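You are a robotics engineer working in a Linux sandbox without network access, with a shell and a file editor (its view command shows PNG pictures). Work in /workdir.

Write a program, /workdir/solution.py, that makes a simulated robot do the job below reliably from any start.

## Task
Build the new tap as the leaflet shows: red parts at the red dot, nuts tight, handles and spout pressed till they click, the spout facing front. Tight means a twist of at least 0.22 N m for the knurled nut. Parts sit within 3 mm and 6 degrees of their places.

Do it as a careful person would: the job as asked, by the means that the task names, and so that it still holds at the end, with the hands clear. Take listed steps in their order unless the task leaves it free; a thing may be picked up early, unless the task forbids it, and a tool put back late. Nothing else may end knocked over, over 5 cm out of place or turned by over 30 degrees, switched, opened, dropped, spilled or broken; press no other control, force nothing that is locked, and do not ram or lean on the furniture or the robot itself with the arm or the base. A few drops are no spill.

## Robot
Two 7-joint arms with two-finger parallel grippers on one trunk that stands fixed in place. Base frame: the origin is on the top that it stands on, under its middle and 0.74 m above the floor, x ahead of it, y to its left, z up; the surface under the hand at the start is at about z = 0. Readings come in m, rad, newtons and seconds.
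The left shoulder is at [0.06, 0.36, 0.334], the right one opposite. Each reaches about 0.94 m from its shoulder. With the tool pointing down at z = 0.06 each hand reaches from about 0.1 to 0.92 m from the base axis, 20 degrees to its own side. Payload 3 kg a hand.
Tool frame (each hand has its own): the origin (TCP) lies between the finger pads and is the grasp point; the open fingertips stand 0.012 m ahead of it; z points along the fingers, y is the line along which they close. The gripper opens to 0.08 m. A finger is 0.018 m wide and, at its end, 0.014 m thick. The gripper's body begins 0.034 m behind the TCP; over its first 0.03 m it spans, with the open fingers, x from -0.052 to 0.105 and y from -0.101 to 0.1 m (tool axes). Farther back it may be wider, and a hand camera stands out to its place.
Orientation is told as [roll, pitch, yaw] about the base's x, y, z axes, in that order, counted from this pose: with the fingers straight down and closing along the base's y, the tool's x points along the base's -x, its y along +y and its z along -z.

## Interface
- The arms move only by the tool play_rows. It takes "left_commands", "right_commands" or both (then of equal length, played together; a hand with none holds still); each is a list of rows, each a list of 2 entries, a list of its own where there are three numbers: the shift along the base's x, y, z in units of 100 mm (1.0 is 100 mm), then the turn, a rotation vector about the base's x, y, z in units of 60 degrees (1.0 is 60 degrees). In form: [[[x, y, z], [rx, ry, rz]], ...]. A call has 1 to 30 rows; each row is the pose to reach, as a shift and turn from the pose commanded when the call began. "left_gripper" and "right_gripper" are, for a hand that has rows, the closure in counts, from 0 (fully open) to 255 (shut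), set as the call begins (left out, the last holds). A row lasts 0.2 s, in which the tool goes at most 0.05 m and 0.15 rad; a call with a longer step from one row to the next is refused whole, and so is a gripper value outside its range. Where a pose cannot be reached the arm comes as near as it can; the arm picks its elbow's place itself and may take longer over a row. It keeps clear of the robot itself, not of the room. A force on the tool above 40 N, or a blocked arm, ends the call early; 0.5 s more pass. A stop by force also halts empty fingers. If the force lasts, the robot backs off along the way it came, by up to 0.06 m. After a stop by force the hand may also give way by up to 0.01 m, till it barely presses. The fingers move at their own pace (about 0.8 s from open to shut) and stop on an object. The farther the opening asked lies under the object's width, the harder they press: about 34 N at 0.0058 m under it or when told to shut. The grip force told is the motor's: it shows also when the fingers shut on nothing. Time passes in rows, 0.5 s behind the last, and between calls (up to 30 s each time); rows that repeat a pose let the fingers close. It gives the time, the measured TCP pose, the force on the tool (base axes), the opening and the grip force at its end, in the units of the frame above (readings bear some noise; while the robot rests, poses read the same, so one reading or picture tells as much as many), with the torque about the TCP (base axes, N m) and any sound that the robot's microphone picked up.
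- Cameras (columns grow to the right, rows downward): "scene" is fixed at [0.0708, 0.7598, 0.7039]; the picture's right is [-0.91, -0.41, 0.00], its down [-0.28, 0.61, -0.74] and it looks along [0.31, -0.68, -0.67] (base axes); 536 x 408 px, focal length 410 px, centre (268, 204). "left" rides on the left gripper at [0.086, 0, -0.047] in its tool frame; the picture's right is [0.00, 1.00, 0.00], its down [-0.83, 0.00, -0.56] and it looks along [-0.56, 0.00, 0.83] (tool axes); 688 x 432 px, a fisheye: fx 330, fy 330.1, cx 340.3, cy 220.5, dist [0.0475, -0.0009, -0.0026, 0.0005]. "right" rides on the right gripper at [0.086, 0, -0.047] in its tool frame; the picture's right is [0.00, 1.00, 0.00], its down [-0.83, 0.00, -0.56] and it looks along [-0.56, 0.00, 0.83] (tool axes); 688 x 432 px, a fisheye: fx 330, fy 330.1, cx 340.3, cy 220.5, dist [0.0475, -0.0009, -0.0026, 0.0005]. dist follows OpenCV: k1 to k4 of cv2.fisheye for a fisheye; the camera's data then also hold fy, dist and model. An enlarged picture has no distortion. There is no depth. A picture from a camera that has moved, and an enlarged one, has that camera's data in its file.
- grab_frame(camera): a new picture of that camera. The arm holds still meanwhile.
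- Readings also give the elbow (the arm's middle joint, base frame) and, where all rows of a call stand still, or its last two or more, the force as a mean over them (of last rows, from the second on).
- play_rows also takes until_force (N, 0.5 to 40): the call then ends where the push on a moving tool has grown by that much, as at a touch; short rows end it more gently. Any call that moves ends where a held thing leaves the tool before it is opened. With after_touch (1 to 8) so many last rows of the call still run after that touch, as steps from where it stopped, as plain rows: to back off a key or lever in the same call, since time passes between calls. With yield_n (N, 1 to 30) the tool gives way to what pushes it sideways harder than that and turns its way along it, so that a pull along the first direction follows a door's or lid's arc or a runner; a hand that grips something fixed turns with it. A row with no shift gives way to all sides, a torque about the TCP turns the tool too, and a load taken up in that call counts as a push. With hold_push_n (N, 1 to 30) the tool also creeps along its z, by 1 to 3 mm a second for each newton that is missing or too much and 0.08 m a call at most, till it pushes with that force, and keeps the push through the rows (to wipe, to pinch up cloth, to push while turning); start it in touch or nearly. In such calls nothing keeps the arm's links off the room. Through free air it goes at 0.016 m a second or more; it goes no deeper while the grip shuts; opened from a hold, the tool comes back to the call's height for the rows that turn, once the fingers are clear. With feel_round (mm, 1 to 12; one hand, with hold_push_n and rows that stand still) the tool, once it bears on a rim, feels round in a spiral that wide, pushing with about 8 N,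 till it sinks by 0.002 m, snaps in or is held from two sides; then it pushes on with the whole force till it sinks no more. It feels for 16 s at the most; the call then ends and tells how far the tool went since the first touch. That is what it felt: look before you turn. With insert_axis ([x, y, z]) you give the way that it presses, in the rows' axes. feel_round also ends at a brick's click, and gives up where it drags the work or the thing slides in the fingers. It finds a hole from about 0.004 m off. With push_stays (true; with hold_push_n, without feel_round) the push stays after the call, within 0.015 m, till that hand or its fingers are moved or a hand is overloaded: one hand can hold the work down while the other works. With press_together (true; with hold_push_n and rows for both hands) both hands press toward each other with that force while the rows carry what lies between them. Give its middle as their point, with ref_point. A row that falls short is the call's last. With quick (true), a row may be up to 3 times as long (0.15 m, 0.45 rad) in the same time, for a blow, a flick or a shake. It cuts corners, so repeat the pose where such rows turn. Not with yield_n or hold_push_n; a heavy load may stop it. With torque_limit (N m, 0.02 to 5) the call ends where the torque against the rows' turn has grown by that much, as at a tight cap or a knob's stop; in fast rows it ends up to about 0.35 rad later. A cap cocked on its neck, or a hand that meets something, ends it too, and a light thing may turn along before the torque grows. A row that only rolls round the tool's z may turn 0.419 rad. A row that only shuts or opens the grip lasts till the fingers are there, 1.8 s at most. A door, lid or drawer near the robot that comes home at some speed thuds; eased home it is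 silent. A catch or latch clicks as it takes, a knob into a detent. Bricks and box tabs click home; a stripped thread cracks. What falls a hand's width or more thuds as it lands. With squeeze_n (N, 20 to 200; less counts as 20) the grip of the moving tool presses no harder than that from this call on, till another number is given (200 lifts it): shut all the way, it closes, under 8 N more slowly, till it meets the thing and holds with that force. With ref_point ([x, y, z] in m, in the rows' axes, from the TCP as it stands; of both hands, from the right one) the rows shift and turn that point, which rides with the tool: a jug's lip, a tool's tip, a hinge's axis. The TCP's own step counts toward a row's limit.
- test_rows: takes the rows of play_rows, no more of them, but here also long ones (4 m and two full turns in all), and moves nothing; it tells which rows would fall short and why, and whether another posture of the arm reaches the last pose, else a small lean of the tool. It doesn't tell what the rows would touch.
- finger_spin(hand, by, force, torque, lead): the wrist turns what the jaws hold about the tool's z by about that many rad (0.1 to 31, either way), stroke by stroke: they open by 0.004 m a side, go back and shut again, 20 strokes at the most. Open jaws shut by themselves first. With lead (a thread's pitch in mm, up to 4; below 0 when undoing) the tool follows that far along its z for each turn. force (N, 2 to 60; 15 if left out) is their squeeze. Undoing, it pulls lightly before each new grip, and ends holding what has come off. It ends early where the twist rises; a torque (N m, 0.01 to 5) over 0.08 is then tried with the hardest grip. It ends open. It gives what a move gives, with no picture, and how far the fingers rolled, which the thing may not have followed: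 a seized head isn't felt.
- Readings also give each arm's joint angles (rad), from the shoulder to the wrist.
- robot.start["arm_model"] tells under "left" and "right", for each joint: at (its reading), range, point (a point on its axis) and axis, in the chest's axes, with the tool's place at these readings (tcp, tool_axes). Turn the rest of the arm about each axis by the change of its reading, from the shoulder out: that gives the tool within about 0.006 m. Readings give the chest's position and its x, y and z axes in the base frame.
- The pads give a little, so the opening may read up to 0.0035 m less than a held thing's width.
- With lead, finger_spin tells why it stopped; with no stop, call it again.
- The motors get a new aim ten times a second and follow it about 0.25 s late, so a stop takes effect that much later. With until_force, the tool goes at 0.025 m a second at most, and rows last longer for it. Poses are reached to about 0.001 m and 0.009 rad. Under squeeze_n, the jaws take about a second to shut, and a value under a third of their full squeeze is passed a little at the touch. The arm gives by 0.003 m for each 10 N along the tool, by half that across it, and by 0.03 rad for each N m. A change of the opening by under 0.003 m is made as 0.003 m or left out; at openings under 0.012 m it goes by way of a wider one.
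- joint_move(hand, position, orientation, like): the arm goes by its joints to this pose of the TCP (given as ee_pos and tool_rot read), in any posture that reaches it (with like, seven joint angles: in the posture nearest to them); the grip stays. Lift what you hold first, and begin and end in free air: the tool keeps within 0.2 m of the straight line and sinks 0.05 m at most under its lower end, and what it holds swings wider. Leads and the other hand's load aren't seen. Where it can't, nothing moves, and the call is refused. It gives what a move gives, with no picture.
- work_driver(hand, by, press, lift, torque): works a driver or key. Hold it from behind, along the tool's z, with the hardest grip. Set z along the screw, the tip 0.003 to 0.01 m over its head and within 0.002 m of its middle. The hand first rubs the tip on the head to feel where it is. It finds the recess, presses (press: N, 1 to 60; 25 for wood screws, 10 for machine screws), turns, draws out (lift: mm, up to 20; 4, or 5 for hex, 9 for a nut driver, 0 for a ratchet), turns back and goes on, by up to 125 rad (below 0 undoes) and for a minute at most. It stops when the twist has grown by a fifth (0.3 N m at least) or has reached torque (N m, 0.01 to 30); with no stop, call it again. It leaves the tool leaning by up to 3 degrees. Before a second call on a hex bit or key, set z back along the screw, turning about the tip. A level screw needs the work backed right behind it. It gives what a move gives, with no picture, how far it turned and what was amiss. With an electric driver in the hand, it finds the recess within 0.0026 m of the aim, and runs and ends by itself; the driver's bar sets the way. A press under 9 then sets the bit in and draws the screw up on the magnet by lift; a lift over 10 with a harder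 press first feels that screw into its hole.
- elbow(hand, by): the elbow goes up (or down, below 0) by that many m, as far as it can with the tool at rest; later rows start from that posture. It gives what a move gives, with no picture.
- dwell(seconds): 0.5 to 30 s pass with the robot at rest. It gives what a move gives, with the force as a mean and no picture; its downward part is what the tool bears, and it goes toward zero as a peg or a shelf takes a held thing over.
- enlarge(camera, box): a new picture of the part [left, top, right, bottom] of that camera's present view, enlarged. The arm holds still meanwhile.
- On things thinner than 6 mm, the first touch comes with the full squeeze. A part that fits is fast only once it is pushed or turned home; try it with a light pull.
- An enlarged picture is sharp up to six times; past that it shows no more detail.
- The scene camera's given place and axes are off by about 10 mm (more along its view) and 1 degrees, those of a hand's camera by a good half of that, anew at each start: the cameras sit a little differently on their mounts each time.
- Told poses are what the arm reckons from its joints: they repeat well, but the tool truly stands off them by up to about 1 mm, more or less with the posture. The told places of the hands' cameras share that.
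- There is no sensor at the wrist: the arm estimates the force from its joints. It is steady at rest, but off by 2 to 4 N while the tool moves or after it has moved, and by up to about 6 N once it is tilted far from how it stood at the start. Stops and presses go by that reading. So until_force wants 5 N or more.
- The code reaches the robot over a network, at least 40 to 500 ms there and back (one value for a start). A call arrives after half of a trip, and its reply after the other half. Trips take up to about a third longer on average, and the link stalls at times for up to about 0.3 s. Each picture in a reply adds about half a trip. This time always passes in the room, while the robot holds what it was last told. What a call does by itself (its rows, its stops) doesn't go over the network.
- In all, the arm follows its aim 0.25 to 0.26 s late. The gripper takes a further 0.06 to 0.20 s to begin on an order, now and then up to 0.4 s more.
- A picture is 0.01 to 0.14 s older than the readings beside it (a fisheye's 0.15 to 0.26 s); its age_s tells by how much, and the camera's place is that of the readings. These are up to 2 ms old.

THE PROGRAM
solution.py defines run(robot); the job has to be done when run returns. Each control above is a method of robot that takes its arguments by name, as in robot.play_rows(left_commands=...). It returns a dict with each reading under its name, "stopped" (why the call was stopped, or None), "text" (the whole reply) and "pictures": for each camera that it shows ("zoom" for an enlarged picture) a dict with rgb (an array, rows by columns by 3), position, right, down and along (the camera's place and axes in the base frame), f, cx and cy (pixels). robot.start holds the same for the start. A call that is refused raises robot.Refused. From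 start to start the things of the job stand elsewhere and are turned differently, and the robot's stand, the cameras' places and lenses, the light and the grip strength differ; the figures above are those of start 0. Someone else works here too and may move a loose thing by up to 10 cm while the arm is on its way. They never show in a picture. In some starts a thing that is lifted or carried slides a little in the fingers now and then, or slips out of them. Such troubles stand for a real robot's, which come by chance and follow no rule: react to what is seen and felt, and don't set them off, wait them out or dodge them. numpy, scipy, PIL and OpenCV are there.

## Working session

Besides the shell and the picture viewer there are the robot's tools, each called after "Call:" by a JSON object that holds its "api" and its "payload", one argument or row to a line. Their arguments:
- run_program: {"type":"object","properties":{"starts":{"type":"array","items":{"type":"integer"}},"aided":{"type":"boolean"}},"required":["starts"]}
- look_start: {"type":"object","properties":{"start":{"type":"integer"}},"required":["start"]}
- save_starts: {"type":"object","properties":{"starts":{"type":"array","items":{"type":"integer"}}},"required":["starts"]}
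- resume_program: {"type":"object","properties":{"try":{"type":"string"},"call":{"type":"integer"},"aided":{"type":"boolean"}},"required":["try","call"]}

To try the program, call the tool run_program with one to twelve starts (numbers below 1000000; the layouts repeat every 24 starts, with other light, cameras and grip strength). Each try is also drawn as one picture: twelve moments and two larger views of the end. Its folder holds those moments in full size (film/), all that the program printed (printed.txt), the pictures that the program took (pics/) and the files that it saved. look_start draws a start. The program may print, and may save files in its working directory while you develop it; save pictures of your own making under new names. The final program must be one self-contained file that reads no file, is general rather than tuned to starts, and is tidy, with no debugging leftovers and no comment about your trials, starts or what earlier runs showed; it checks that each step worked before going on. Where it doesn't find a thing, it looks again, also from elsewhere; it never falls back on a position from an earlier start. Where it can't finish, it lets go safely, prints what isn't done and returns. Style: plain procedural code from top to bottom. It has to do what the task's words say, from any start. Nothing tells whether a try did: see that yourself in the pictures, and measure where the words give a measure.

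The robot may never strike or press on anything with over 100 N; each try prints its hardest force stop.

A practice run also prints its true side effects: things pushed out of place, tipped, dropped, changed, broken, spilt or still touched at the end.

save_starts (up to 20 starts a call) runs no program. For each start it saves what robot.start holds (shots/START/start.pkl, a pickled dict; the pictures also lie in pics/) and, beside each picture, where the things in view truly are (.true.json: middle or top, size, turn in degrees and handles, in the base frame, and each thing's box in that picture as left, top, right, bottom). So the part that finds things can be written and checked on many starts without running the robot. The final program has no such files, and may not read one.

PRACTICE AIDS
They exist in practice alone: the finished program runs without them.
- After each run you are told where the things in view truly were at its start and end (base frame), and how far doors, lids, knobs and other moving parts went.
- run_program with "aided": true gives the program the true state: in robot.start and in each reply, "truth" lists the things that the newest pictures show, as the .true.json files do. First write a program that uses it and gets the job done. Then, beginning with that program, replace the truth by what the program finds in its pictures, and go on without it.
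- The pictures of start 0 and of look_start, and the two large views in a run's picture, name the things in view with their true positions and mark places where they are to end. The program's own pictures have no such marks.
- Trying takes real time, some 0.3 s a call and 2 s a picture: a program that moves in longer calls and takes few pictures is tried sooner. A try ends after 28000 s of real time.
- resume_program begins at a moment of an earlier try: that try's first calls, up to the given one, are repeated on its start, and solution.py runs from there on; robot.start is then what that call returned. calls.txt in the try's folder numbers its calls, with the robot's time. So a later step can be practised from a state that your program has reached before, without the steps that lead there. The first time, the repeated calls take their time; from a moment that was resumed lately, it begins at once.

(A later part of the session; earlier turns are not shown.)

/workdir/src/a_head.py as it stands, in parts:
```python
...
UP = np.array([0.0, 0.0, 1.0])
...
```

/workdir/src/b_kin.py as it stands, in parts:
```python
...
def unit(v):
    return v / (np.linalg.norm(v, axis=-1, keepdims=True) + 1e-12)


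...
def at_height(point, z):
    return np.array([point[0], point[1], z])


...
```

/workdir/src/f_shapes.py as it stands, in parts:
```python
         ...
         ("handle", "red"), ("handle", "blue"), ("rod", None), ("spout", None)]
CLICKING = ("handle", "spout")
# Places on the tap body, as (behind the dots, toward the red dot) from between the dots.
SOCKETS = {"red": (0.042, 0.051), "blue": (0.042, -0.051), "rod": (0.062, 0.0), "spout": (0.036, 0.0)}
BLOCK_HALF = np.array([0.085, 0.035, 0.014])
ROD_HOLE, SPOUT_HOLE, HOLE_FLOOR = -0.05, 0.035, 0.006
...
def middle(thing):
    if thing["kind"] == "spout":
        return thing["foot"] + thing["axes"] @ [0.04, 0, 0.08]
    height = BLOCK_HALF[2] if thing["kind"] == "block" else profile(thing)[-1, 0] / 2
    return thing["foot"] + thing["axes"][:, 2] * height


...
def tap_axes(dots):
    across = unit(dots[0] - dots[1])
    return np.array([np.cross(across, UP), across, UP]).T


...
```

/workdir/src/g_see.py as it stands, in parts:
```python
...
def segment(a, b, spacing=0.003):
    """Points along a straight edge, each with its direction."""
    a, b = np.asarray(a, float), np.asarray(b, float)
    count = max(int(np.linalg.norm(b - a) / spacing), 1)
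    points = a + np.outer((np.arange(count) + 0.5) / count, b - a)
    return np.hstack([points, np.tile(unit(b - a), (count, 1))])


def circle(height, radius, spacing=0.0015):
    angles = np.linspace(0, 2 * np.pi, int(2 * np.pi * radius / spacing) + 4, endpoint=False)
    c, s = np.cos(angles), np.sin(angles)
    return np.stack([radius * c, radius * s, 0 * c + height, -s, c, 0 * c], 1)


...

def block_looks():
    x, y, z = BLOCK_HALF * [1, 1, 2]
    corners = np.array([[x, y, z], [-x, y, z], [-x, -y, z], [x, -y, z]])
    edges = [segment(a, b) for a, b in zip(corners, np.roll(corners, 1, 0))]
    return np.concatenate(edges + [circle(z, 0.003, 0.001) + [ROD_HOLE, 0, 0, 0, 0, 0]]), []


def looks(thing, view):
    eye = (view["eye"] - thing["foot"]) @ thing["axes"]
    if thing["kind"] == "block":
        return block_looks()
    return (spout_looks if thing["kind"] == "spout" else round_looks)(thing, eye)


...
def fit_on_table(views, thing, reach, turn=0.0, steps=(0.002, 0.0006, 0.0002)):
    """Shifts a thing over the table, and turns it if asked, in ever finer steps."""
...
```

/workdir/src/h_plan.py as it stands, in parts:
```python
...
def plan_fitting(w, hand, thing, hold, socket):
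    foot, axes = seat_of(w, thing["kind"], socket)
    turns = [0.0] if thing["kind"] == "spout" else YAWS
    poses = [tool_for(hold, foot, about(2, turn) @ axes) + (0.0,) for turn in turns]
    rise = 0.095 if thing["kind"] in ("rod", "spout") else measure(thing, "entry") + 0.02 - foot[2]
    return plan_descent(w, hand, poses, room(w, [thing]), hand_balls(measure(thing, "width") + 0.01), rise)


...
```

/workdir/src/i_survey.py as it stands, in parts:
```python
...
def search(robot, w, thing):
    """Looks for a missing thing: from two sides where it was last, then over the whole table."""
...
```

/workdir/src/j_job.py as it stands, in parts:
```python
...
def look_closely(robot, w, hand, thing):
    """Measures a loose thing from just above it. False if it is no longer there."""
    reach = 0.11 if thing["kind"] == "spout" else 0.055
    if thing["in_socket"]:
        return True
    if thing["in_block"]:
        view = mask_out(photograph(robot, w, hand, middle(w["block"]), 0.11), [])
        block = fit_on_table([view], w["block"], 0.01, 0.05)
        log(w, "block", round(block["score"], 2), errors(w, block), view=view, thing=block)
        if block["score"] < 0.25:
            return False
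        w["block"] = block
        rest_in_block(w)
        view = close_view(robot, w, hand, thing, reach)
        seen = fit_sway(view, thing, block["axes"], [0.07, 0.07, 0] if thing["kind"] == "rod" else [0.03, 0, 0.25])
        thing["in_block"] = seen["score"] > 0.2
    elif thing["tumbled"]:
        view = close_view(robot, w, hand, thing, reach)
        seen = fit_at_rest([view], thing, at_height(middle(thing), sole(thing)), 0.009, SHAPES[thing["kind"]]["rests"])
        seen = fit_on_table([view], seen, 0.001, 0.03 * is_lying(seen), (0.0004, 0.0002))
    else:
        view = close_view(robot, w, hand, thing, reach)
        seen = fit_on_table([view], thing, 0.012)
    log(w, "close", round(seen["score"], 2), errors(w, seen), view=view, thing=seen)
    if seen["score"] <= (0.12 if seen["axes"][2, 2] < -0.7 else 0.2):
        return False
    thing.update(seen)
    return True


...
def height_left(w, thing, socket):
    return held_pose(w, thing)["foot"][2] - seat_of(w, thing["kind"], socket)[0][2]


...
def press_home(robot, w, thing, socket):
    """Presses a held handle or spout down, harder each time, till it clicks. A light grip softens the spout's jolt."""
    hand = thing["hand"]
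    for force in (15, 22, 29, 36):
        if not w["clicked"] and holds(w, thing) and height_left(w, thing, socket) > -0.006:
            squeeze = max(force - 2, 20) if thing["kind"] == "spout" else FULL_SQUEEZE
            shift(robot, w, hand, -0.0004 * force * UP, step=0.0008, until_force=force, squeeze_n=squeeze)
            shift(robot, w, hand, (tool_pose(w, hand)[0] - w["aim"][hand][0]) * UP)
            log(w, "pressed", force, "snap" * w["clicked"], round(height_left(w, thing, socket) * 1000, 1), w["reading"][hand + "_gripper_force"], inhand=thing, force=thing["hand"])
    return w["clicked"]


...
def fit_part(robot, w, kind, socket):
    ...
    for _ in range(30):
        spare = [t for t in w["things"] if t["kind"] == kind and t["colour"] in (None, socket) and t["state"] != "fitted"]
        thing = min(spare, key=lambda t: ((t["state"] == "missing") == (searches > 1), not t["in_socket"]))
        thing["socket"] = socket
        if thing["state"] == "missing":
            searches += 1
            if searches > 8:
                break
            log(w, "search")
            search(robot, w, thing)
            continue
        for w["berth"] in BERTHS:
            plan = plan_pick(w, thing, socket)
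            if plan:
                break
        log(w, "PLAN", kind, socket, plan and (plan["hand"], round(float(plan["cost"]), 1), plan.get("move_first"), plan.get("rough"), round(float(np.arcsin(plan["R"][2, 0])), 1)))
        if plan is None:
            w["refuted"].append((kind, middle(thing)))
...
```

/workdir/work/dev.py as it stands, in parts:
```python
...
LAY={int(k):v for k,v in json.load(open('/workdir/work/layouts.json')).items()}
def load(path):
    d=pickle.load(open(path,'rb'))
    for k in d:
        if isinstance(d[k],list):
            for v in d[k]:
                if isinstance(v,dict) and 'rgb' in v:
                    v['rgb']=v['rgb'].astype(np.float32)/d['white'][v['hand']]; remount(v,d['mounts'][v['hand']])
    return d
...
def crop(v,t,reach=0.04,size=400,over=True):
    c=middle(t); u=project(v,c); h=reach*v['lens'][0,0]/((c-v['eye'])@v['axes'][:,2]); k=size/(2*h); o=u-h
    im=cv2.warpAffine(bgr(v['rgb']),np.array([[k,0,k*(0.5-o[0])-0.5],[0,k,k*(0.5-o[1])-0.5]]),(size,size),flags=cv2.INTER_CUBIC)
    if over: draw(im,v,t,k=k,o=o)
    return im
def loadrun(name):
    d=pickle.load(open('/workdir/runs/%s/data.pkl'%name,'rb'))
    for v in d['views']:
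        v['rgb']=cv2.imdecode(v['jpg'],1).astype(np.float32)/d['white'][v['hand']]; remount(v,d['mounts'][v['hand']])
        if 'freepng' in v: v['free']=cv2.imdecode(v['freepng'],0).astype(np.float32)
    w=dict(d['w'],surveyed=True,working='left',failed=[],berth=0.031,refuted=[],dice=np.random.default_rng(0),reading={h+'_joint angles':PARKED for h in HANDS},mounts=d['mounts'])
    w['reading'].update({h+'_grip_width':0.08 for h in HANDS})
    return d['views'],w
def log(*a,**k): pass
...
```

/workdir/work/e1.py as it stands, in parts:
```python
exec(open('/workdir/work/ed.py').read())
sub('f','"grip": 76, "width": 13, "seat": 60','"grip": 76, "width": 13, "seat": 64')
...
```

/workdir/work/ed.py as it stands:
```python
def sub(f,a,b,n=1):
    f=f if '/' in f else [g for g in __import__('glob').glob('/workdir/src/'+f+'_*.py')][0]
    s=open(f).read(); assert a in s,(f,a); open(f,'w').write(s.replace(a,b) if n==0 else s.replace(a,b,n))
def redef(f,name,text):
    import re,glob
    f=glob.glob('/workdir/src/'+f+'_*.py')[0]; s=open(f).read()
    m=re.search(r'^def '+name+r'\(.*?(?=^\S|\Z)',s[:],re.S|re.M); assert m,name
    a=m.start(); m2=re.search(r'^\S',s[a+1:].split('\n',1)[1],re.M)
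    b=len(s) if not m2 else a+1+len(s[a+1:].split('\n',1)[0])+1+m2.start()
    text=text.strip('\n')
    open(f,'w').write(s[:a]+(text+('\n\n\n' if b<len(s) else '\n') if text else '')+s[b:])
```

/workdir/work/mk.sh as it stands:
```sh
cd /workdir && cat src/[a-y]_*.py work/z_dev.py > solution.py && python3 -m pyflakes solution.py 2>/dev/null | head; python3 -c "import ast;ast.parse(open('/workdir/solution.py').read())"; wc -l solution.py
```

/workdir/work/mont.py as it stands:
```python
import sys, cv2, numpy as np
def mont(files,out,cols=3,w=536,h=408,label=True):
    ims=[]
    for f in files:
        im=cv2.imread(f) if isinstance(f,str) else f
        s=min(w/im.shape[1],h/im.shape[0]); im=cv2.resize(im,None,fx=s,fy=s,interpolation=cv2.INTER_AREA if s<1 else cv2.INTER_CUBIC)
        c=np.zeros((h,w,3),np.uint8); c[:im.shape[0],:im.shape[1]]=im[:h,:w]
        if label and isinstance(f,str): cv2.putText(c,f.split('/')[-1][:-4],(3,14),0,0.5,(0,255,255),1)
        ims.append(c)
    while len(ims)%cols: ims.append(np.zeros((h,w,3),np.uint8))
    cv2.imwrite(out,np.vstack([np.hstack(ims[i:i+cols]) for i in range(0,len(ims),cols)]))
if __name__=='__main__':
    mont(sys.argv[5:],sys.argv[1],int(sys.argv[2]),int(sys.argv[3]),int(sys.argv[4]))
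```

View /workdir/work/m70.png

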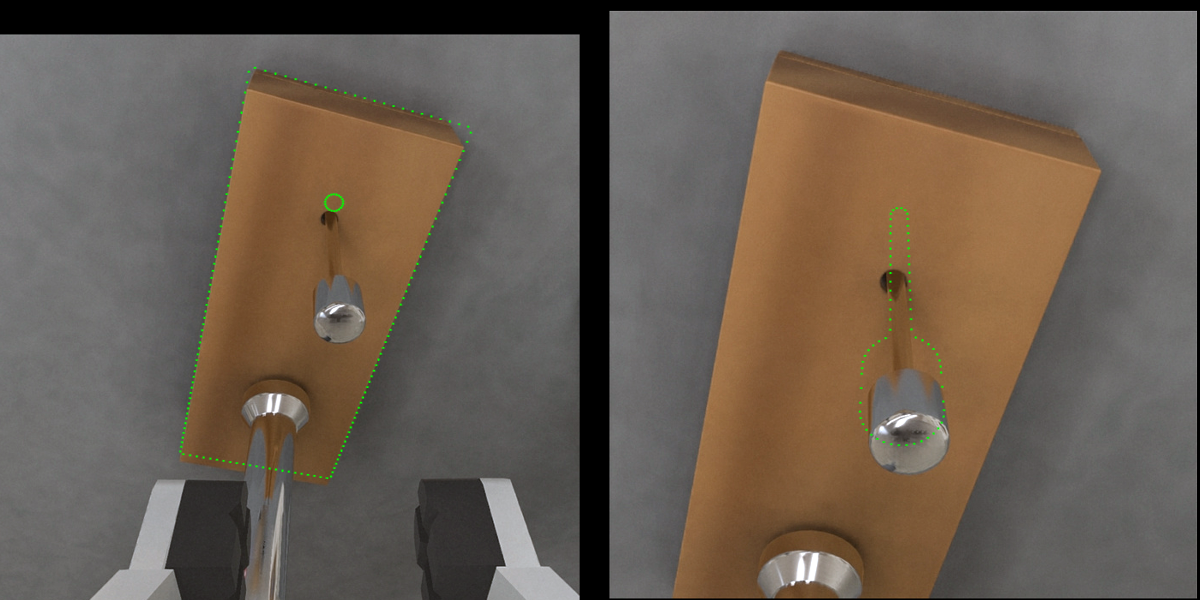

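```bash
cd /workdir && cat > work/t_block.py <<'E'
exec(open('/workdir/work/dev.py').read())
out=[]
for r in sorted(glob.glob('runs/0[23][489]*/data.pkl')):
    if r[5:8] not in('029','034','038'): continue
    V,w=loadrun(r.split('/')[1])
    for v in V:
        if v['tag'] in('block','drawn'):
            t=[t for t in v['truth'] if 'block' in t['name']]
            if not t: continue
            b=dict(v['thing']); b['foot']=at_height(t[0]['centre'],0)+np.r_[np.random.default_rng(len(out)).uniform(-.005,.005,2),0]
            b=fit_on_table([v],b,0.01,0.05)
            out.append((np.linalg.norm((middle(b)-t[0]['centre'])[:2])*1000,b['score'],np.linalg.norm((middle(v['thing'])-t[0]['centre'])[:2])*1000,v['thing']['score']))
out=np.array(out); print(len(out)); print(np.percentile(out,[0,10,50,90,98,100],axis=0).T.round(2))
E
python3 - <<'E'
exec(open('/workdir/work/ed.py').read())
redef('g','block_looks','''
def block_looks(eye):
    """The block's upper edges, the lower edges of the sides that face the eye, and the rod's hole."""
    lower = BLOCK_HALF * [[1, 1, 0], [-1, 1, 0], [-1, -1, 0], [1, -1, 0]]
    up = 2 * BLOCK_HALF * UP
    edges = [circle(up[2], 0.003, 0.001) + [ROD_HOLE, 0, 0, 0, 0, 0]]
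    for a, b in zip(lower, np.roll(lower, 1, 0)):
        edges.append(segment(a + up, b + up))
        if unit(a + b) @ (eye - a) > 0.02:
            edges.append(segment(a, b))
    return np.concatenate(edges), []
''')
sub('g','return block_looks()','return block_looks(eye)')
sub('j','''thing["in_block"] = seen["score"] > 0.2''','''thing["in_block"] = seen["score"] > 0.2 or thing["kind"] not in [kind for kind, _ in w["refuted"]]''')
sub('j','''            log(w, "search")
''','''            if searches % 4 == 0 and kind in IN_BLOCK:
                thing["in_block"] = True
            log(w, "search")
''')
sub('f','CLICKING = ("handle", "spout")','CLICKING = ("handle", "spout")\nIN_BLOCK = ("rod", "spout")')
for f in 'ghij':
    sub(f,'in ("rod", "spout")','in IN_BLOCK',0)
sub('j','max(force - 2, 20)','max(force + 2, 20)')
sub('j','height_left(w, thing, socket) > -0.006','height_left(w, thing, socket) > -0.008')
E
cd /workdir && python3 work/t_block.py
```

```text
73
[[0.11 0.28 0.55 1.41 1.69 1.82]
 [0.42 0.51 0.58 0.65 0.67 0.68]
 [0.2  0.28 0.63 1.44 1.71 5.92]
 [0.43 0.51 0.59 0.65 0.67 0.69]]
```

```bash
cd /workdir && sh work/mk.sh && cat > work/endcheck.py <<'E'
import sys,glob,re
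for f in sorted(glob.glob('/workdir/runs/%s*/log.txt'%sys.argv[1])):
    s=[l.split() for l in open(f) if ' stroke ' in l]
    last=[(a,b) for a,b,c in zip(s,s[1:],s[2:]+[None]) if c is None or int(c[2])<int(b[2])]
    print(f.split('/')[-2][4:],[(b[2],b[3],a[5].strip('(,'),b[5].strip('(,')) for a,b in last],end='; ')
E
```

```text
1824 solution.py
```

Call:
{"api": "run_program", "payload": {
  "starts": [94,72,73,74,75,76,77,78,79,80,81,82],
  "aided": true
}}

```text
start 94: the program ran to its end; ended at 890 s after 464 calls; force stops 0; side effects: none; picture: runs/039_start94/film.png
truly, at the start (base frame, m): red valve middle [0.478, 0.177, 0.03], turned -102.0 degrees; chrome shroud middle [0.206, 0.078, 0.018], turned 167.0 degrees; blue valve middle [0.106, 0.064, 0.03], turned -118.0 degrees; chrome shroud middle [0.318, 0.358, 0.018], turned -9.0 degrees; lift rod middle [0.426, -0.098, 0.046], turned -80.0 degrees; knurled nut middle [0.231, 0.202, 0.008], turned 27.0 degrees; red tap handle middle [0.15, -0.074, 0.016], turned -69.0 degrees; knurled nut middle [0.375, 0.301, 0.008], turned -12.0 degrees; blue tap handle middle [0.208, -0.004, 0.016], turned 38.0 degrees; curved spout middle [0.447, -0.225, 0.083], turned 10.0 degrees; parts block middle [0.433, -0.146, 0.014], turned -80.0 degrees; leaflet middle [0.649, 0.109, 0.133], turned -93.0 degrees
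truly, at the end (base frame, m): red valve middle [0.321, 0.16, 0.094], turned -117.0 degrees; chrome shroud middle [0.313, 0.059, 0.082], turned -152.0 degrees; chrome shroud middle [0.322, 0.161, 0.082], turned 21.0 degrees; lift rod middle [0.338, 0.107, 0.104], turned 55.0 degrees; knurled nut middle [0.321, 0.16, 0.086], turned 69.0 degrees; red tap handle middle [0.321, 0.16, 0.124], turned -159.0 degrees; knurled nut middle [0.313, 0.059, 0.085], turned 124.0 degrees; blue tap handle middle [0.313, 0.059, 0.124], turned -114.0 degrees; curved spout middle [0.27, 0.114, 0.144], turned -95.0 degrees
The tap is built.

start 72: the program ran to its end; ended at 765 s after 439 calls; force stops 0; side effects: none; picture: runs/039_start72/film.png
truly, at the start (base frame, m): red valve middle [0.207, 0.14, 0.03], turned 165.0 degrees; chrome shroud middle [0.395, 0.25, 0.018], turned -153.0 degrees; blue valve middle [0.237, 0.193, 0.03], turned -108.0 degrees; chrome shroud middle [0.208, 0.422, 0.018], turned -114.0 degrees; lift rod middle [0.382, -0.057, 0.046], turned -110.0 degrees; knurled nut middle [0.37, 0.353, 0.008], turned -95.0 degrees; red tap handle middle [0.252, -0.16, 0.016], turned -104.0 degrees; knurled nut middle [0.38, 0.422, 0.008], turned 7.0 degrees; blue tap handle middle [0.156, -0.009, 0.016], turned -76.0 degrees; curved spout middle [0.336, -0.178, 0.083], turned -20.0 degrees; leaflet middle [0.598, 0.098, 0.133], turned -88.0 degrees; parts block middle [0.364, -0.102, 0.014], turned -110.0 degrees
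truly, at the end (base frame, m): red valve middle [0.312, 0.215, 0.094], turned -119.0 degrees; chrome shroud middle [0.312, 0.215, 0.082], turned -108.0 degrees; blue valve middle [0.309, 0.113, 0.094], turned -93.0 degrees; chrome shroud middle [0.31, 0.112, 0.082], turned 167.0 degrees; lift rod middle [0.332, 0.163, 0.104], turned -34.0 degrees; knurled nut middle [0.31, 0.113, 0.085], turned -155.0 degrees; red tap handle middle [0.312, 0.215, 0.124], turned -13.0 degrees; knurled nut middle [0.312, 0.215, 0.086], turned 5.0 degrees; blue tap handle middle [0.309, 0.113, 0.124], turned -31.0 degrees; curved spout middle [0.264, 0.165, 0.144], turned -91.0 degrees
The tap is built.

start 73: the program ran to its end; ended at 814 s after 436 calls; force stops 0; side effects: none; picture: runs/039_start73/film.png
truly, at the start (base frame, m): red valve middle [0.204, -0.167, 0.03], turned 123.0 degrees; chrome shroud middle [0.349, 0.265, 0.018], turned -109.0 degrees; blue valve middle [0.16, 0.164, 0.03], turned -172.0 degrees; chrome shroud middle [0.493, 0.089, 0.018], turned 95.0 degrees; lift rod middle [0.445, -0.319, 0.046], turned -111.0 degrees; knurled nut middle [0.267, 0.035, 0.008], turned -89.0 degrees; red tap handle middle [0.294, -0.43, 0.016], turned -77.0 degrees; knurled nut middle [0.196, 0.232, 0.008], turned 42.0 degrees; blue tap handle middle [0.28, -0.334, 0.016], turned 118.0 degrees; curved spout middle [0.397, -0.439, 0.083], turned -21.0 degrees; leaflet middle [0.665, -0.235, 0.133], turned -84.0 degrees; parts block middle [0.426, -0.364, 0.014], turned -111.0 degrees
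truly, at the end (base frame, m): red valve middle [0.321, -0.08, 0.094], turned 93.0 degrees; chrome shroud middle [0.329, -0.182, 0.082], turned 162.0 degrees; blue valve middle [0.329, -0.182, 0.094], turned 143.0 degrees; chrome shroud middle [0.322, -0.08, 0.082], turned 50.0 degrees; lift rod middle [0.344, -0.128, 0.104], turned -142.0 degrees; knurled nut middle [0.322, -0.08, 0.086], turned 56.0 degrees; red tap handle middle [0.321, -0.08, 0.124], turned 28.0 degrees; knurled nut middle [0.329, -0.182, 0.086], turned 98.0 degrees; blue tap handle middle [0.329, -0.182, 0.124], turned 28.0 degrees; curved spout middle [0.279, -0.136, 0.144], turned -84.0 degrees
The tap is built.

start 74: the program ran to its end; ended at 947 s after 439 calls; force stops 0; side effects: none; picture: runs/039_start74/film.png
truly, at the start (base frame, m): red valve middle [0.33, 0.381, 0.03], turned -83.0 degrees; chrome shroud middle [0.188, -0.084, 0.018], turned 68.0 degrees; blue valve middle [0.527, 0.278, 0.03], turned -95.0 degrees; chrome shroud middle [0.175, 0.128, 0.018], turned 120.0 degrees; lift rod middle [0.394, -0.184, 0.046], turned -126.0 degrees; knurled nut middle [0.358, 0.125, 0.008], turned 0.0 degrees; red tap handle middle [0.149, -0.247, 0.016], turned -69.0 degrees; knurled nut middle [0.189, 0.28, 0.008], turned -129.0 degrees; blue tap handle middle [0.366, -0.061, 0.016], turned -119.0 degrees; curved spout middle [0.318, -0.288, 0.083], turned -35.0 degrees; leaflet middle [0.585, 0.001, 0.133], turned -91.0 degrees; parts block middle [0.364, -0.222, 0.014], turned -125.0 degrees
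truly, at the end (base frame, m): red valve middle [0.277, 0.044, 0.094], turned -97.0 degrees; chrome shroud middle [0.278, 0.044, 0.082], turned 9.0 degrees; blue valve middle [0.269, -0.058, 0.094], turned -80.0 degrees; chrome shroud middle [0.269, -0.059, 0.082], turned 60.0 degrees; lift rod middle [0.294, -0.01, 0.104], turned -34.0 degrees; knurled nut middle [0.277, 0.044, 0.086], turned -80.0 degrees; red tap handle middle [0.277, 0.044, 0.124], turned -100.0 degrees; knurled nut middle [0.269, -0.058, 0.085], turned -39.0 degrees; blue tap handle middle [0.269, -0.058, 0.124], turned -119.0 degrees; curved spout middle [0.226, -0.003, 0.144], turned -95.0 degrees
The tap is built.

start 75: the program ran to its end; ended at 701 s after 425 calls; force stops 0; side effects: none; picture: runs/039_start75/film.png
truly, at the start (base frame, m): red valve middle [0.437, 0.125, 0.03], turned -113.0 degrees; chrome shroud middle [0.274, 0.328, 0.018], turned 62.0 degrees; blue valve middle [0.159, 0.149, 0.03], turned 154.0 degrees; chrome shroud middle [0.162, -0.011, 0.018], turned -4.0 degrees; lift rod middle [0.417, -0.192, 0.046], turned -114.0 degrees; knurled nut middle [0.358, 0.165, 0.008], turned -122.0 degrees; red tap handle middle [0.248, -0.345, 0.016], turned -55.0 degrees; knurled nut middle [0.37, 0.34, 0.008], turned -79.0 degrees; blue tap handle middle [0.181, -0.151, 0.016], turned 148.0 degrees; curved spout middle [0.363, -0.31, 0.083], turned -24.0 degrees; leaflet middle [0.617, -0.006, 0.133], turned -87.0 degrees; parts block middle [0.396, -0.236, 0.014], turned -114.0 degrees
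truly, at the end (base frame, m): red valve middle [0.288, 0.037, 0.094], turned -158.0 degrees; chrome shroud middle [0.288, 0.037, 0.082], turned 17.0 degrees; chrome shroud middle [0.292, -0.065, 0.082], turned -93.0 degrees; lift rod middle [0.309, -0.011, 0.104], turned 36.0 degrees; knurled nut middle [0.287, 0.037, 0.085], turned 174.0 degrees; red tap handle middle [0.288, 0.037, 0.124], turned -100.0 degrees; knurled nut middle [0.291, -0.065, 0.085], turned -83.0 degrees; blue tap handle middle [0.292, -0.065, 0.124], turned 73.0 degrees; curved spout middle [0.243, -0.016, 0.144], turned -88.0 degrees
The tap is built.

start 76: the program ran to its end; ended at 994 s after 418 calls; force stops 0; side effects: none; picture: runs/039_start76/film.png
truly, at the start (base frame, m): red valve middle [0.356, 0.13, 0.03], turned -107.0 degrees; chrome shroud middle [0.457, 0.107, 0.018], turned -54.0 degrees; blue valve middle [0.162, 0.177, 0.03], turned -159.0 degrees; chrome shroud middle [0.229, 0.316, 0.018], turned -62.0 degrees; lift rod middle [0.43, -0.208, 0.046], turned -56.0 degrees; knurled nut middle [0.379, 0.049, 0.008], turned -92.0 degrees; red tap handle middle [0.177, -0.222, 0.016], turned -91.0 degrees; knurled nut middle [0.367, 0.247, 0.008], turned -124.0 degrees; blue tap handle middle [0.189, -0.089, 0.016], turned -41.0 degrees; curved spout middle [0.501, -0.316, 0.083], turned 34.0 degrees; parts block middle [0.456, -0.249, 0.014], turned -56.0 degrees; leaflet middle [0.634, -0.023, 0.133], turned -86.0 degrees
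truly, at the end (base frame, m): red valve middle [0.312, 0.029, 0.094], turned -167.0 degrees; chrome shroud middle [0.457, 0.107, 0.018], turned -54.0 degrees; blue valve middle [0.321, -0.073, 0.094], turned -175.0 degrees; chrome shroud middle [0.229, 0.316, 0.018], turned -62.0 degrees; lift rod middle [0.43, -0.208, 0.046], turned -56.0 degrees; knurled nut middle [0.329, -0.011, 0.008], turned -100.0 degrees; red tap handle middle [0.177, -0.222, 0.016], turned -91.0 degrees; knurled nut middle [0.311, 0.029, 0.086], turned -81.0 degrees; blue tap handle middle [0.189, -0.089, 0.016], turned -41.0 degrees; curved spout middle [0.501, -0.316, 0.083], turned 34.0 degrees
Not done: nut blue, shroud red, shroud blue, handle red, handle blue, rod rod, spout spout

start 77: the program ran to its end; ended at 752 s after 429 calls; force stops 0; side effects: none; picture: runs/039_start77/film.png
truly, at the start (base frame, m): red valve middle [0.45, 0.428, 0.03], turned -85.0 degrees; chrome shroud middle [0.154, 0.125, 0.018], turned 51.0 degrees; blue valve middle [0.245, 0.256, 0.03], turned 141.0 degrees; chrome shroud middle [0.373, 0.439, 0.018], turned 146.0 degrees; lift rod middle [0.414, -0.052, 0.046], turned -97.0 degrees; knurled nut middle [0.221, 0.345, 0.008], turned -130.0 degrees; red tap handle middle [0.091, -0.121, 0.016], turned -120.0 degrees; knurled nut middle [0.259, 0.534, 0.008], turned 113.0 degrees; blue tap handle middle [0.149, 0.013, 0.016], turned -72.0 degrees; curved spout middle [0.398, -0.18, 0.083], turned -7.0 degrees; leaflet middle [0.602, 0.054, 0.133], turned -99.0 degrees; parts block middle [0.407, -0.1, 0.014], turned -97.0 degrees
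truly, at the end (base frame, m): red valve middle [0.307, 0.206, 0.094], turned -130.0 degrees; chrome shroud middle [0.295, 0.105, 0.082], turned 52.0 degrees; blue valve middle [0.295, 0.104, 0.094], turned 125.0 degrees; chrome shroud middle [0.307, 0.206, 0.082], turned 101.0 degrees; lift rod middle [0.322, 0.152, 0.104], turned -36.0 degrees; knurled nut middle [0.307, 0.206, 0.086], turned -75.0 degrees; red tap handle middle [0.307, 0.206, 0.124], turned -135.0 degrees; knurled nut middle [0.295, 0.105, 0.086], turned 19.0 degrees; blue tap handle middle [0.295, 0.104, 0.124], turned -42.0 degrees; curved spout middle [0.254, 0.161, 0.144], turned -97.0 degrees
The tap is built.

start 78: the program ran to its end; ended at 705 s after 420 calls; force stops 0; side effects: none; picture: runs/039_start78/film.png
truly, at the start (base frame, m): red valve middle [0.351, -0.071, 0.03], turned 146.0 degrees; chrome shroud middle [0.218, 0.123, 0.018], turned 74.0 degrees; blue valve middle [0.145, 0.072, 0.03], turned 78.0 degrees; chrome shroud middle [0.326, 0.164, 0.018], turned -43.0 degrees; lift rod middle [0.423, -0.403, 0.046], turned -93.0 degrees; knurled nut middle [0.347, -0.007, 0.008], turned -116.0 degrees; red tap handle middle [0.24, -0.53, 0.016], turned -61.0 degrees; knurled nut middle [0.441, 0.051, 0.008], turned 131.0 degrees; blue tap handle middle [0.239, -0.436, 0.016], turned -126.0 degrees; curved spout middle [0.415, -0.532, 0.083], turned -3.0 degrees; parts block middle [0.419, -0.452, 0.014], turned -93.0 degrees; leaflet middle [0.575, -0.301, 0.133], turned -89.0 degrees
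truly, at the end (base frame, m): red valve middle [0.283, -0.137, 0.094], turned 86.0 degrees; chrome shroud middle [0.285, -0.239, 0.082], turned 15.0 degrees; chrome shroud middle [0.283, -0.136, 0.082], turned -88.0 degrees; lift rod middle [0.305, -0.187, 0.104], turned -48.0 degrees; knurled nut middle [0.285, -0.238, 0.086], turned -90.0 degrees; red tap handle middle [0.283, -0.137, 0.124], turned 0.0 degrees; knurled nut middle [0.283, -0.136, 0.086], turned 22.0 degrees; blue tap handle middle [0.284, -0.238, 0.124], turned -111.0 degrees; curved spout middle [0.237, -0.189, 0.144], turned -88.0 degrees
The tap is built.

start 79: the program ran to its end; ended at 811 s after 433 calls; force stops 0; side effects: none; picture: runs/039_start79/film.png
truly, at the start (base frame, m): red valve middle [0.405, 0.234, 0.03], turned -79.0 degrees; chrome shroud middle [0.434, -0.07, 0.018], turned -60.0 degrees; blue valve middle [0.18, 0.086, 0.03], turned 92.0 degrees; chrome shroud middle [0.096, 0.112, 0.018], turned 5.0 degrees; lift rod middle [0.397, -0.191, 0.046], turned -104.0 degrees; knurled nut middle [0.334, 0.233, 0.008], turned 39.0 degrees; red tap handle middle [0.212, -0.226, 0.016], turned -131.0 degrees; knurled nut middle [0.294, 0.386, 0.008], turned -116.0 degrees; blue tap handle middle [0.216, 0.003, 0.016], turned 48.0 degrees; curved spout middle [0.365, -0.316, 0.083], turned -14.0 degrees; leaflet middle [0.628, 0.061, 0.133], turned -98.0 degrees; parts block middle [0.384, -0.238, 0.014], turned -104.0 degrees
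truly, at the end (base frame, m): red valve middle [0.312, 0.09, 0.094], turned -79.0 degrees; chrome shroud middle [0.312, 0.091, 0.082], turned -16.0 degrees; chrome shroud middle [0.304, -0.012, 0.082], turned 35.0 degrees; lift rod middle [0.327, 0.039, 0.104], turned 150.0 degrees; knurled nut middle [0.312, 0.09, 0.086], turned 21.0 degrees; red tap handle middle [0.312, 0.09, 0.124], turned -176.0 degrees; knurled nut middle [0.304, -0.011, 0.086], turned 151.0 degrees; blue tap handle middle [0.304, -0.011, 0.124], turned 78.0 degrees; curved spout middle [0.261, 0.044, 0.144], turned -96.0 degrees
The tap is built.

start 80: the program ran to its end; ended at 736 s after 424 calls; force stops 0; side effects: none; picture: runs/039_start80/film.png
truly, at the start (base frame, m): red valve middle [0.465, 0.397, 0.03], turned 143.0 degrees; chrome shroud middle [0.373, 0.283, 0.018], turned -14.0 degrees; blue valve middle [0.257, 0.321, 0.03], turned 121.0 degrees; chrome shroud middle [0.435, 0.133, 0.018], turned -84.0 degrees; lift rod middle [0.436, -0.068, 0.046], turned -96.0 degrees; knurled nut middle [0.388, 0.216, 0.008], turned 99.0 degrees; red tap handle middle [0.185, -0.235, 0.016], turned -95.0 degrees; knurled nut middle [0.271, 0.24, 0.008], turned -110.0 degrees; blue tap handle middle [0.292, -0.149, 0.016], turned -93.0 degrees; curved spout middle [0.421, -0.197, 0.083], turned -6.0 degrees; parts block middle [0.43, -0.116, 0.014], turned -96.0 degrees; leaflet middle [0.612, 0.038, 0.133], turned -92.0 degrees
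truly, at the end (base frame, m): red valve middle [0.312, 0.089, 0.094], turned 8.0 degrees; chrome shroud middle [0.301, -0.012, 0.082], turned -45.0 degrees; blue valve middle [0.302, -0.012, 0.094], turned 61.0 degrees; chrome shroud middle [0.312, 0.089, 0.082], turned -99.0 degrees; lift rod middle [0.325, 0.035, 0.104], turned 39.0 degrees; knurled nut middle [0.301, -0.012, 0.086], turned 66.0 degrees; red tap handle middle [0.312, 0.089, 0.124], turned -140.0 degrees; knurled nut middle [0.311, 0.089, 0.086], turned -128.0 degrees; blue tap handle middle [0.302, -0.012, 0.124], turned -152.0 degrees; curved spout middle [0.26, 0.043, 0.144], turned -96.0 degrees
The tap is built.

start 81: the program ran to its end; ended at 739 s after 426 calls; force stops 0; side effects: none; picture: runs/039_start81/film.png
truly, at the start (base frame, m): red valve middle [0.399, 0.174, 0.03], turned -1.0 degrees; chrome shroud middle [0.092, 0.125, 0.018], turned -54.0 degrees; blue valve middle [0.399, 0.017, 0.03], turned -150.0 degrees; chrome shroud middle [0.377, 0.38, 0.018], turned 110.0 degrees; lift rod middle [0.439, -0.157, 0.046], turned -97.0 degrees; knurled nut middle [0.413, 0.09, 0.008], turned -96.0 degrees; red tap handle middle [0.268, -0.292, 0.016], turned 42.0 degrees; knurled nut middle [0.286, 0.303, 0.008], turned -117.0 degrees; blue tap handle middle [0.188, -0.206, 0.016], turned -109.0 degrees; curved spout middle [0.423, -0.286, 0.083], turned -6.0 degrees; leaflet middle [0.594, 0.019, 0.133], turned -86.0 degrees; parts block middle [0.432, -0.205, 0.014], turned -96.0 degrees
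truly, at the end (base frame, m): red valve middle [0.314, 0.044, 0.094], turned 89.0 degrees; chrome shroud middle [0.323, -0.057, 0.082], turned -9.0 degrees; blue valve middle [0.323, -0.057, 0.094], turned 180.0 degrees; chrome shroud middle [0.314, 0.045, 0.082], turned 96.0 degrees; lift rod middle [0.338, -0.006, 0.104], turned 38.0 degrees; knurled nut middle [0.314, 0.045, 0.086], turned -106.0 degrees; red tap handle middle [0.314, 0.044, 0.124], turned 13.0 degrees; blue tap handle middle [0.323, -0.057, 0.124], turned -94.0 degrees; curved spout middle [0.272, -0.01, 0.144], turned -85.0 degrees
The tap is built.

start 82: the program ran to its end; ended at 743 s after 431 calls; force stops 0; side effects: none; picture: runs/039_start82/film.png
truly, at the start (base frame, m): red valve middle [0.239, 0.217, 0.03], turned -87.0 degrees; chrome shroud middle [0.543, 0.235, 0.018], turned 168.0 degrees; blue valve middle [0.149, -0.071, 0.03], turned 93.0 degrees; chrome shroud middle [0.124, 0.185, 0.018], turned -1.0 degrees; lift rod middle [0.341, -0.266, 0.046], turned -87.0 degrees; knurled nut middle [0.173, 0.038, 0.008], turned 39.0 degrees; red tap handle middle [0.197, -0.272, 0.016], turned -77.0 degrees; knurled nut middle [0.283, 0.155, 0.008], turned -20.0 degrees; blue tap handle middle [0.153, -0.171, 0.016], turned -61.0 degrees; curved spout middle [0.347, -0.395, 0.083], turned 4.0 degrees; leaflet middle [0.492, -0.072, 0.133], turned -87.0 degrees; parts block middle [0.342, -0.315, 0.014], turned -86.0 degrees
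truly, at the end (base frame, m): red valve middle [0.278, -0.012, 0.094], turned -42.0 degrees; chrome shroud middle [0.278, -0.012, 0.082], turned -177.0 degrees; blue valve middle [0.29, -0.114, 0.094], turned 138.0 degrees; chrome shroud middle [0.291, -0.113, 0.082], turned -31.0 degrees; lift rod middle [0.305, -0.061, 0.104], turned 63.0 degrees; knurled nut middle [0.29, -0.113, 0.086], turned -11.0 degrees; red tap handle middle [0.278, -0.012, 0.124], turned -137.0 degrees; knurled nut middle [0.279, -0.012, 0.086], turned -26.0 degrees; blue tap handle middle [0.29, -0.114, 0.124], turned -106.0 degrees; curved spout middle [0.238, -0.068, 0.144], turned -83.0 degrees
The tap is built.
```

```bash
cd /workdir && python3 work/show.py 039 8 130 | grep -v "REFUSED\|FITTED rod 0.[23]"; python3 work/endcheck.py 039 | tr -d "' "
```

```text
== 039_start72
[] 80 OFFWAY right [ 0.18 0.13 -0.13 0.04 -0.62 -0.06 0.46]
[nut blue] 343 missed 0.0 err[44.9 77.1 0.5]
[spout spout] 754 pressed 22 snap -3.7 18.7 hand:err[-1.3 0.8 3.6] yaw-181.0/179.1 F[2.4, -2.3, -0.3]
== 039_start73
[nut blue] 367 !! right [0.196 0.232 0.08 ] right hand out of reach, approached as far as the arm can: row 2 (row 2: the arm would meet the r
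[nut blue] 367 descent failed [ 1. 0. 58.] right hand out of reach, approached as far as the arm can: row 2 (row 2: the arm would meet the ro
[nut blue] 368 !! right [0.195 0.231 0.086] right hand out of reach, approached as far as the arm can: row 1 (row 1: the arm would meet the r
[handle red] 612 NOWAY right [ 0. -0.41 0. 1.32 0. 2.22 0. ] [ 1.85 0.51 -1.85 3.01 0.92 0.73 -0.47]
[handle red] 612 NOWAY right [ 0. -0.41 0. 1.32 0. 2.22 0. ] [ 1.85 0.51 -1.85 3.01 0.92 0.73 -0.47]
[rod rod] 745 FITTED rod 0.19 0 err[-2.2 0.4 -0. ] tilt4/0.0 #35
== 039_start74
== 039_start75
== 039_start76
[nut blue] 316 missed 0.0 err[-49.7 -59.8 0.5]
[nut blue] 359 NOWAY right [ 0.02 -0.41 -0.01 1.32 -0. 2.23 0.01] [ 0.84 0.81 1.06 2.08 -0.65 1.16 -2.47]
[nut blue] 359 NOWAY right [ 0.02 -0.41 -0.01 1.32 -0. 2.23 0.01] [ 0.84 0.81 1.06 2.08 -0.65 1.16 -2.47]
[nut blue] 359 PLAN nut blue ('left', 3.6, True, None, -0.2)
[nut blue] 393 close 0.15 err[392.6 -90.6 68. ] tilt0/90.0 #21
[nut blue] 481 PLAN nut blue ('right', 3.1, True, None, -0.4)
[nut blue] 521 close 0.45 err[336.3 586. -10. ] tilt0/90.0 #29
== 039_start77
[valve blue] 166 !! right [0.237 0.258 0.04 ] right hand out of reach, approached as far as the arm can: row 2 (row 2: the arm would meet the r
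== 039_start78
== 039_start79
[valve blue] 155 OFFWAY right [ 0.41 0.01 -0.41 -0. -0.03 -0. 0.02]
[handle blue] 665 missed 0.0 err[-50.9 26.9 0.5]
== 039_start80
== 039_start81
[nut red] 170 missed 0.0 err[-7.4 92.1 0.5]
== 039_start82
== 039_start94
[nut blue] 379 OFFWAY right [-0.22 -0.83 -0.19 0.89 0.3 -0.09 0.86]
[handle blue] 716 OFFWAY right [-0.16 -0.21 0.11 -0.05 -0.06 0.28 0.76]
[handle blue] 726 PLAN handle blue ('right', 1.8, True, None, 0.8)
start72[(15,21.1,5.0,5.0),(15,21.7,-155.0,-155.0)];start73[(15,21.8,56.0,56.0),(15,21.1,98.0,98.0)];start74[(14,21.4,-79.0,-80.0),(15,21.5,-39.0,-39.0)];start75[(15,21.8,174.0,174.0),(15,21.1,-82.0,-83.0)];start76[(15,21.1,-81.0,-81.0)];start77[(15,21.7,-75.0,-75.0),(15,21.7,19.0,19.0)];start78[(15,21.8,23.0,22.0),(15,21.3,-89.0,-90.0)];start79[(14,21.3,21.0,21.0),(15,21.3,151.0,151.0)];start80[(15,21.5,-128.0,-128.0),(15,21.3,66.0,66.0)];start81[(14,21.3,-106.0,-106.0),(15,21.6,-120.0,-120.0)];start82[(15,21.7,-25.0,-26.0),(14,21.1,-10.0,-11.0)];start94[(15,22.2,69.0,69.0),(15,21.1,125.0,124.0)];
```

```bash
cd /workdir && sed -n '/^def tap_axes/,$p' src/f_shapes.py; grep -A60 "missed" runs/039_start76/log.txt | grep -v "wide\|NOWAY" | cut -c1-100 | head -14; python3 - <<'E'
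exec(open('work/dev.py').read())
V,w=loadrun('039_start76')
t={'kind':'nut','colour':None,'foot':np.array([0.329,-0.011,0]),'axes':np.eye(3)}
print((t['foot']-w['dots'].mean(0))@tap_axes(w['dots']))
ims=[crop(v,t,0.15,360) for v in V if v['tag']=='wide' and 316<v['t']<440][:4]
cv2.imwrite('work/m76.png',np.hstack(ims))
E
```

```text
def tap_axes(dots):
    across = unit(dots[0] - dots[1])
    return np.array([np.cross(across, UP), across, UP]).T


def on_tap(dots, behind, across, z):
    return at_height(dots.mean(0), 0.0) + tap_axes(dots) @ [behind, across, z]


def spout_line(count=14):
    """The middle line of the spout in its own frame: up from the spigot's end, bending toward x."""
    bend = np.linspace(0, np.pi, count)
    arch = np.stack([ARCH_RADIUS * (1 - np.cos(bend)), 0 * bend, ARCH_BEGIN + ARCH_RADIUS * np.sin(bend)], 1)
    riser = np.linspace([0, 0, 0.005], [0, 0, ARCH_BEGIN], count)[:-1]
    return np.concatenate([riser, arch, np.linspace(arch[-1], arch[-1] - [0, 0, 0.015], 4)[1:]])


def thing_solids(thing):
    foot, axes = thing["foot"], thing["axes"]
    if thing["kind"] == "spout":
        knees = [[0, 0, 0], [0, 0, 0.12], [0.025, 0, 0.146], [0.058, 0, 0.146], [0.083, 0, 0.12], [0.083, 0, 0.085]]
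        return [solid(foot + axes @ (a + b) / 2, [0, 0, np.linalg.norm(b - a) / 2 + 0.002], 0.01,
                      axes @ turn_onto(UP, unit(b - a))) for a, b in zip(np.array(knees), np.array(knees[1:]))]
    heights, radii = profile(thing).T
    pieces = [(0.0415, radii.max()), (heights[-1], radii[-1])] if thing["kind"] == "valve" else [(heights[-1], radii.max())]
    return [solid(foot + axes[:, 2] * top / 2, [0, 0, top / 2], radius, axes) for top, radius in pieces]


def stand_solids(dots):
    axes = tap_axes(dots)
    return ([solid(on_tap(dots, 0.042, 0, 0.025), [0.055, 0.115, 0.025], 0, axes),
             solid(on_tap(dots, 0.042, 0, 0.003), [0.012, 0.138, 0.003], 0, axes),
             solid(on_tap(dots, 0.042, 0, 0.057), [0.0, 0.052, 0.007], 0.027, axes)]
            + [post(on_tap(dots, *SOCKETS[name], 0), radius, 0.06, 0.088)
               for name, radius in (("red", 0.0132), ("blue", 0.0132), ("spout", 0.016), ("rod", 0.0062))])


def furniture(w):
    """The stand with the tap body, the parts block and the leaflet, as far as they are known."""
    solids = stand_solids(w["dots"])
    if w["block"] is not None:
        solids.append(solid(w["block"]["foot"] + BLOCK_HALF[2] * UP, BLOCK_HALF, 0, w["block"]["axes"]))
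    if w["leaflet"] is not None:
        foot, axes = w["leaflet"]["foot"], w["leaflet"]["axes"]
        face = axes @ about(1, -LEAFLET_SLOPE)
        solids.append(solid(foot + face @ [LEAFLET_FACE / 2, 0, -0.025],
                            [LEAFLET_FACE / 2, LEAFLET_WIDTH / 2 + 0.008, 0.03], 0, face))
        solids.append(solid(foot + axes @ [0.155, 0, 0.1], [0.04, LEAFLET_WIDTH / 2 + 0.008, 0.1], 0, axes))
    return solids


def room(w, without=()):
    """Everything to keep clear of. Until the table is surveyed, that is all space low over it."""
    table = solid([0.3, 0, -0.5], [2, 2, 0.5])
    if not w["surveyed"]:
        return [solid([0.3, 0, 0], [2, 2, 0.17]), solid([0.8, 0, 0], [0.32, 2, 0.27]),
                solid([1.0, 0, 0], [0.35, 2, 1.5])]
    axes = tap_axes(w["dots"])
    walls = [solid(on_tap(w["dots"], 0.99, 0, 0), [0.5, 2, 2], 0, axes),
             solid(on_tap(w["dots"], 0, -1.19, 0), [2, 0.5, 2], 0, axes)]
    things = [t for t in w["things"] if t["state"] in ("loose", "fitted") and not any(t is s for s in without)]
    return [table] + walls + furniture(w) + [s for t in things for s in thing_solids(t)]


def on_table(w, points, margin=0.0):
    local = (points - w["dots"].mean(0)) @ tap_axes(w["dots"])
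    return (np.abs(local[..., 1]) < 0.675 - margin) & (local[..., 0] < 0.48 - margin) & (points[..., 0] > margin - 0.1)
316 missed 0.0 err[-49.7 -59.8   0.5]
319 search
340 guess nut 0.36 err[399.  -80.7  68. ] tilt0/90.0  0.0 True
340 guess nut 0.29 err[ 407.3 -166.2   68. ] tilt0/90.0  -0.0 True
340 guess nut 0.24 err[365.3 239.2 -10. ] tilt0/90.0  0.0 True
340 guess nut 0.21 err[390.  146.2 -10. ] tilt0/90.0  -0.0 True
340 guess nut 0.19 err[ 408.  -224.7   68. ] tilt0/90.0  0.0 True
340 PLAN nut blue ('right', 5.0, None, None, -0.4)
359 PLAN nut blue ('left', 3.6, True, None, -0.2)
393 close 0.15 err[392.6 -90.6  68. ] tilt0/90.0 #21
393 search
421 guess nut 0.16 err[379.5 128.5  68. ] tilt0/90.0  0.0 True
461 guess nut 0.17 err[-48.  114.8 -10. ] tilt0/90.0  -0.0 False
461 guess nut 0.16 err[379.5 128.5  68. ] tilt0/90.0  0.0 True
[ 0.0562  0.0096 -0.05  ]
```

View /workdir/work/m76.png

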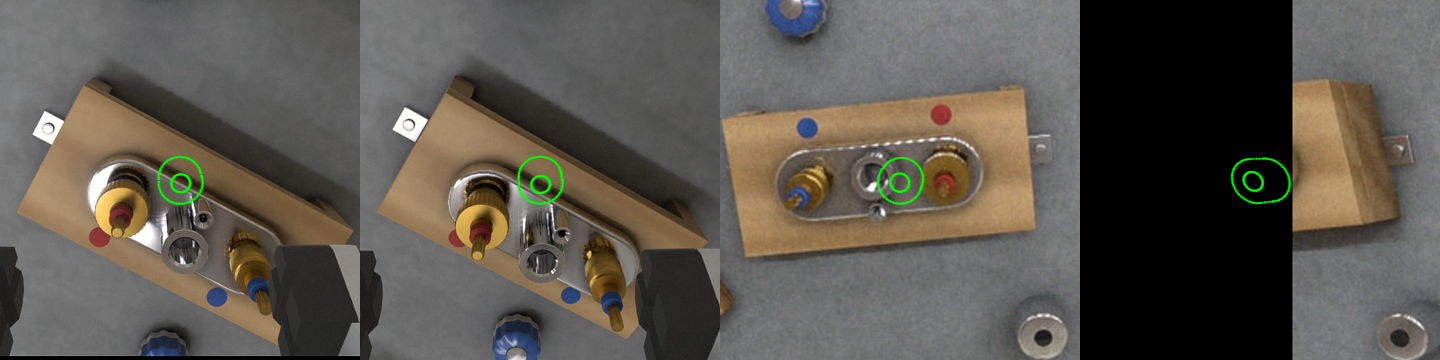

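```bash
cd /workdir && python3 - <<'E'
exec(open('work/dev.py').read())
import re
print(str(LAY[0])[:300])
# observed moves
for f in sorted(glob.glob('runs/0*/log.txt')):
    if f[5:8] in ('024','025','026','027','028'): continue
    plan=''
    for l in open(f):
        if ' PLAN ' in l: plan=l.split()[2]
        m=re.search(r'(missed|close) \S+ err\[([^\]]*)\]',l)
        if m:
            e=np.array(m.group(2).split(),float)
            if 25<np.hypot(*e[:2])<110 and abs(e[2])<2: print(f.split('/')[1][9:],plan,m.group(1)[0],int(np.hypot(*e[:2])),end='; '); break
print(len(glob.glob('runs/0*/log.txt')))
E
```

```text
[{'name': 'red valve', 'centre': [0.208, 0.14, 0.03], 'size': [0.025, 0.025, 0.06], 'yaw': 165.0, 'tilt': 0, 'foot_top_z': [0.0, 0.06], 'box': [326, 232, 338, 254]}, {'name': 'chrome shroud', 'centre': [0.395, 0.25, 0.018], 'size': [0.045, 0.045, 0.036], 'yaw': -153.0, 'tilt': 0, 'foot_top_z': [0.0,
3 nut c 76; 54 nut m 55; 67 handle m 92; 69 nut m 76; 72 nut m 89; 76 nut m 77; 79 handle m 57; 81 nut m 92; 61
```

```bash
cd /workdir && python3 - <<'E'
exec(open('work/dev.py').read())
D={}
for f in sorted(glob.glob('runs/0[23][2-9]*/data.pkl')):
    s=int(f.split('/')[1][9:])%24
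    if s not in D: D[s]=pickle.load(open(f,'rb'))['w']['dots']
rng=np.random.default_rng(0); depth=[]
for s,d in D.items():
    for t in LAY[s]:
        if 'nut' in t['name'] or 'handle' in t['name']:
            a=rng.uniform(0,6.28,500); r=rng.uniform(.05,.1,500)
            p=np.array(t['centre'])+np.stack([r*np.cos(a),r*np.sin(a),0*a],1)
            l=(p-d.mean(0))@tap_axes(d)
            depth+=list(np.where(np.abs(l[:,1])<0.083,0.055-np.abs(l[:,0]-0.042),-1))
depth=np.array(depth); print(len(D),[(k,round((depth>k/1000).mean()*100,1)) for k in(-20,-10,0,10,20,30)])
E
grep -c . /dev/null; for f in runs/02[239]*/log.txt runs/03[489]*/log.txt; do grep -B2 -m1 " search" $f | head -2 | cut -c1-60 | tr '\n' '|'; done | tr -s ' '
```

```text
24 [(-20, np.float64(3.0)), (-10, np.float64(2.6)), (0, np.float64(2.2)), (10, np.float64(1.8)), (20, np.float64(1.3)), (30, np.float64(1.0))]
0
494 FITTED shroud 0.38 -0.8 err[ 0.1 -0.8 0. ] #20|494 PLAN shroud blue None|96 !! right [0.308 0.147 0.119] stopped (right hand): the he|96 LOST 0.0 err[ 22.6 16. -80.4] tilt1/2.6|326 gripped 0.0 22.7 hand:err[47. 43.4 0.5]|326 LOST 0.0 err[47. 43.4 0.5]|311 PLAN nut blue ('right', 0.2, None, 0.0)|314 close 0.0 err[45.5 60.9 0.5] #16|150 close 0.22 err[-2.3 -2.6 0.5] #12|155 missed 0.0 err[37.7 40.4 0.5]|134 !! right [0.397 0.042 0.118] stopped (right hand): the h|134 LOST 0.0 err[ 0.9 0.5 -102.2] tilt0/1.8|146 OFFWAY left [ 0. 0. 0. 0. 0. -0. 0.]|146 LOST 0.0 err[ 60.5 -26.7 -90.3] tilt91/0.1|573 OFFWAY left [ 0.54 0.32 0.5 -0.79 0.08 0.46 -0.07]|573 LOST 0.0 err[-58.7 -44.5 -90.3] tilt0/1.0|672 close 0.42 err[-0.1 -0.3 0.5] #26|677 missed 0.0 err[-61.1 69.7 0.5]|170 close 0.54 err[-0.3 0.2 0.5] #12|175 missed 0.0 err[68.7 33.2 0.5]|608 block 0.5 err[ 1.2 -5.8 0. ] yaw-80.0/-79.7 #30|610 close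 0.08 err[ 2.9 -5.6 0. ] tilt3/2.9 #31|338 close 0.54 err[-0.1 0.1 0.5] #15|343 missed 0.0 err[44.9 77.1 0.5]|311 close 0.51 err[0.3 0.2 0.5] #15|316 missed 0.0 err[-49.7 -59.8 0.5]|658 close 0.41 err[1.1 0.9 0.5] #27|665 missed 0.0 err[-50.9 26.9 0.5]|165 close 0.52 err[0.6 0.1 0.5] #12|170 missed 0.0 err[-7.4 92.1 0.5]|379 OFFWAY right [-0.22 -0.83 -0.19 0.89 0.3 -0.09 0.86]|379 LOST 0.0 err[-119.7 151.1 -152.7] tilt0/9.5|
```

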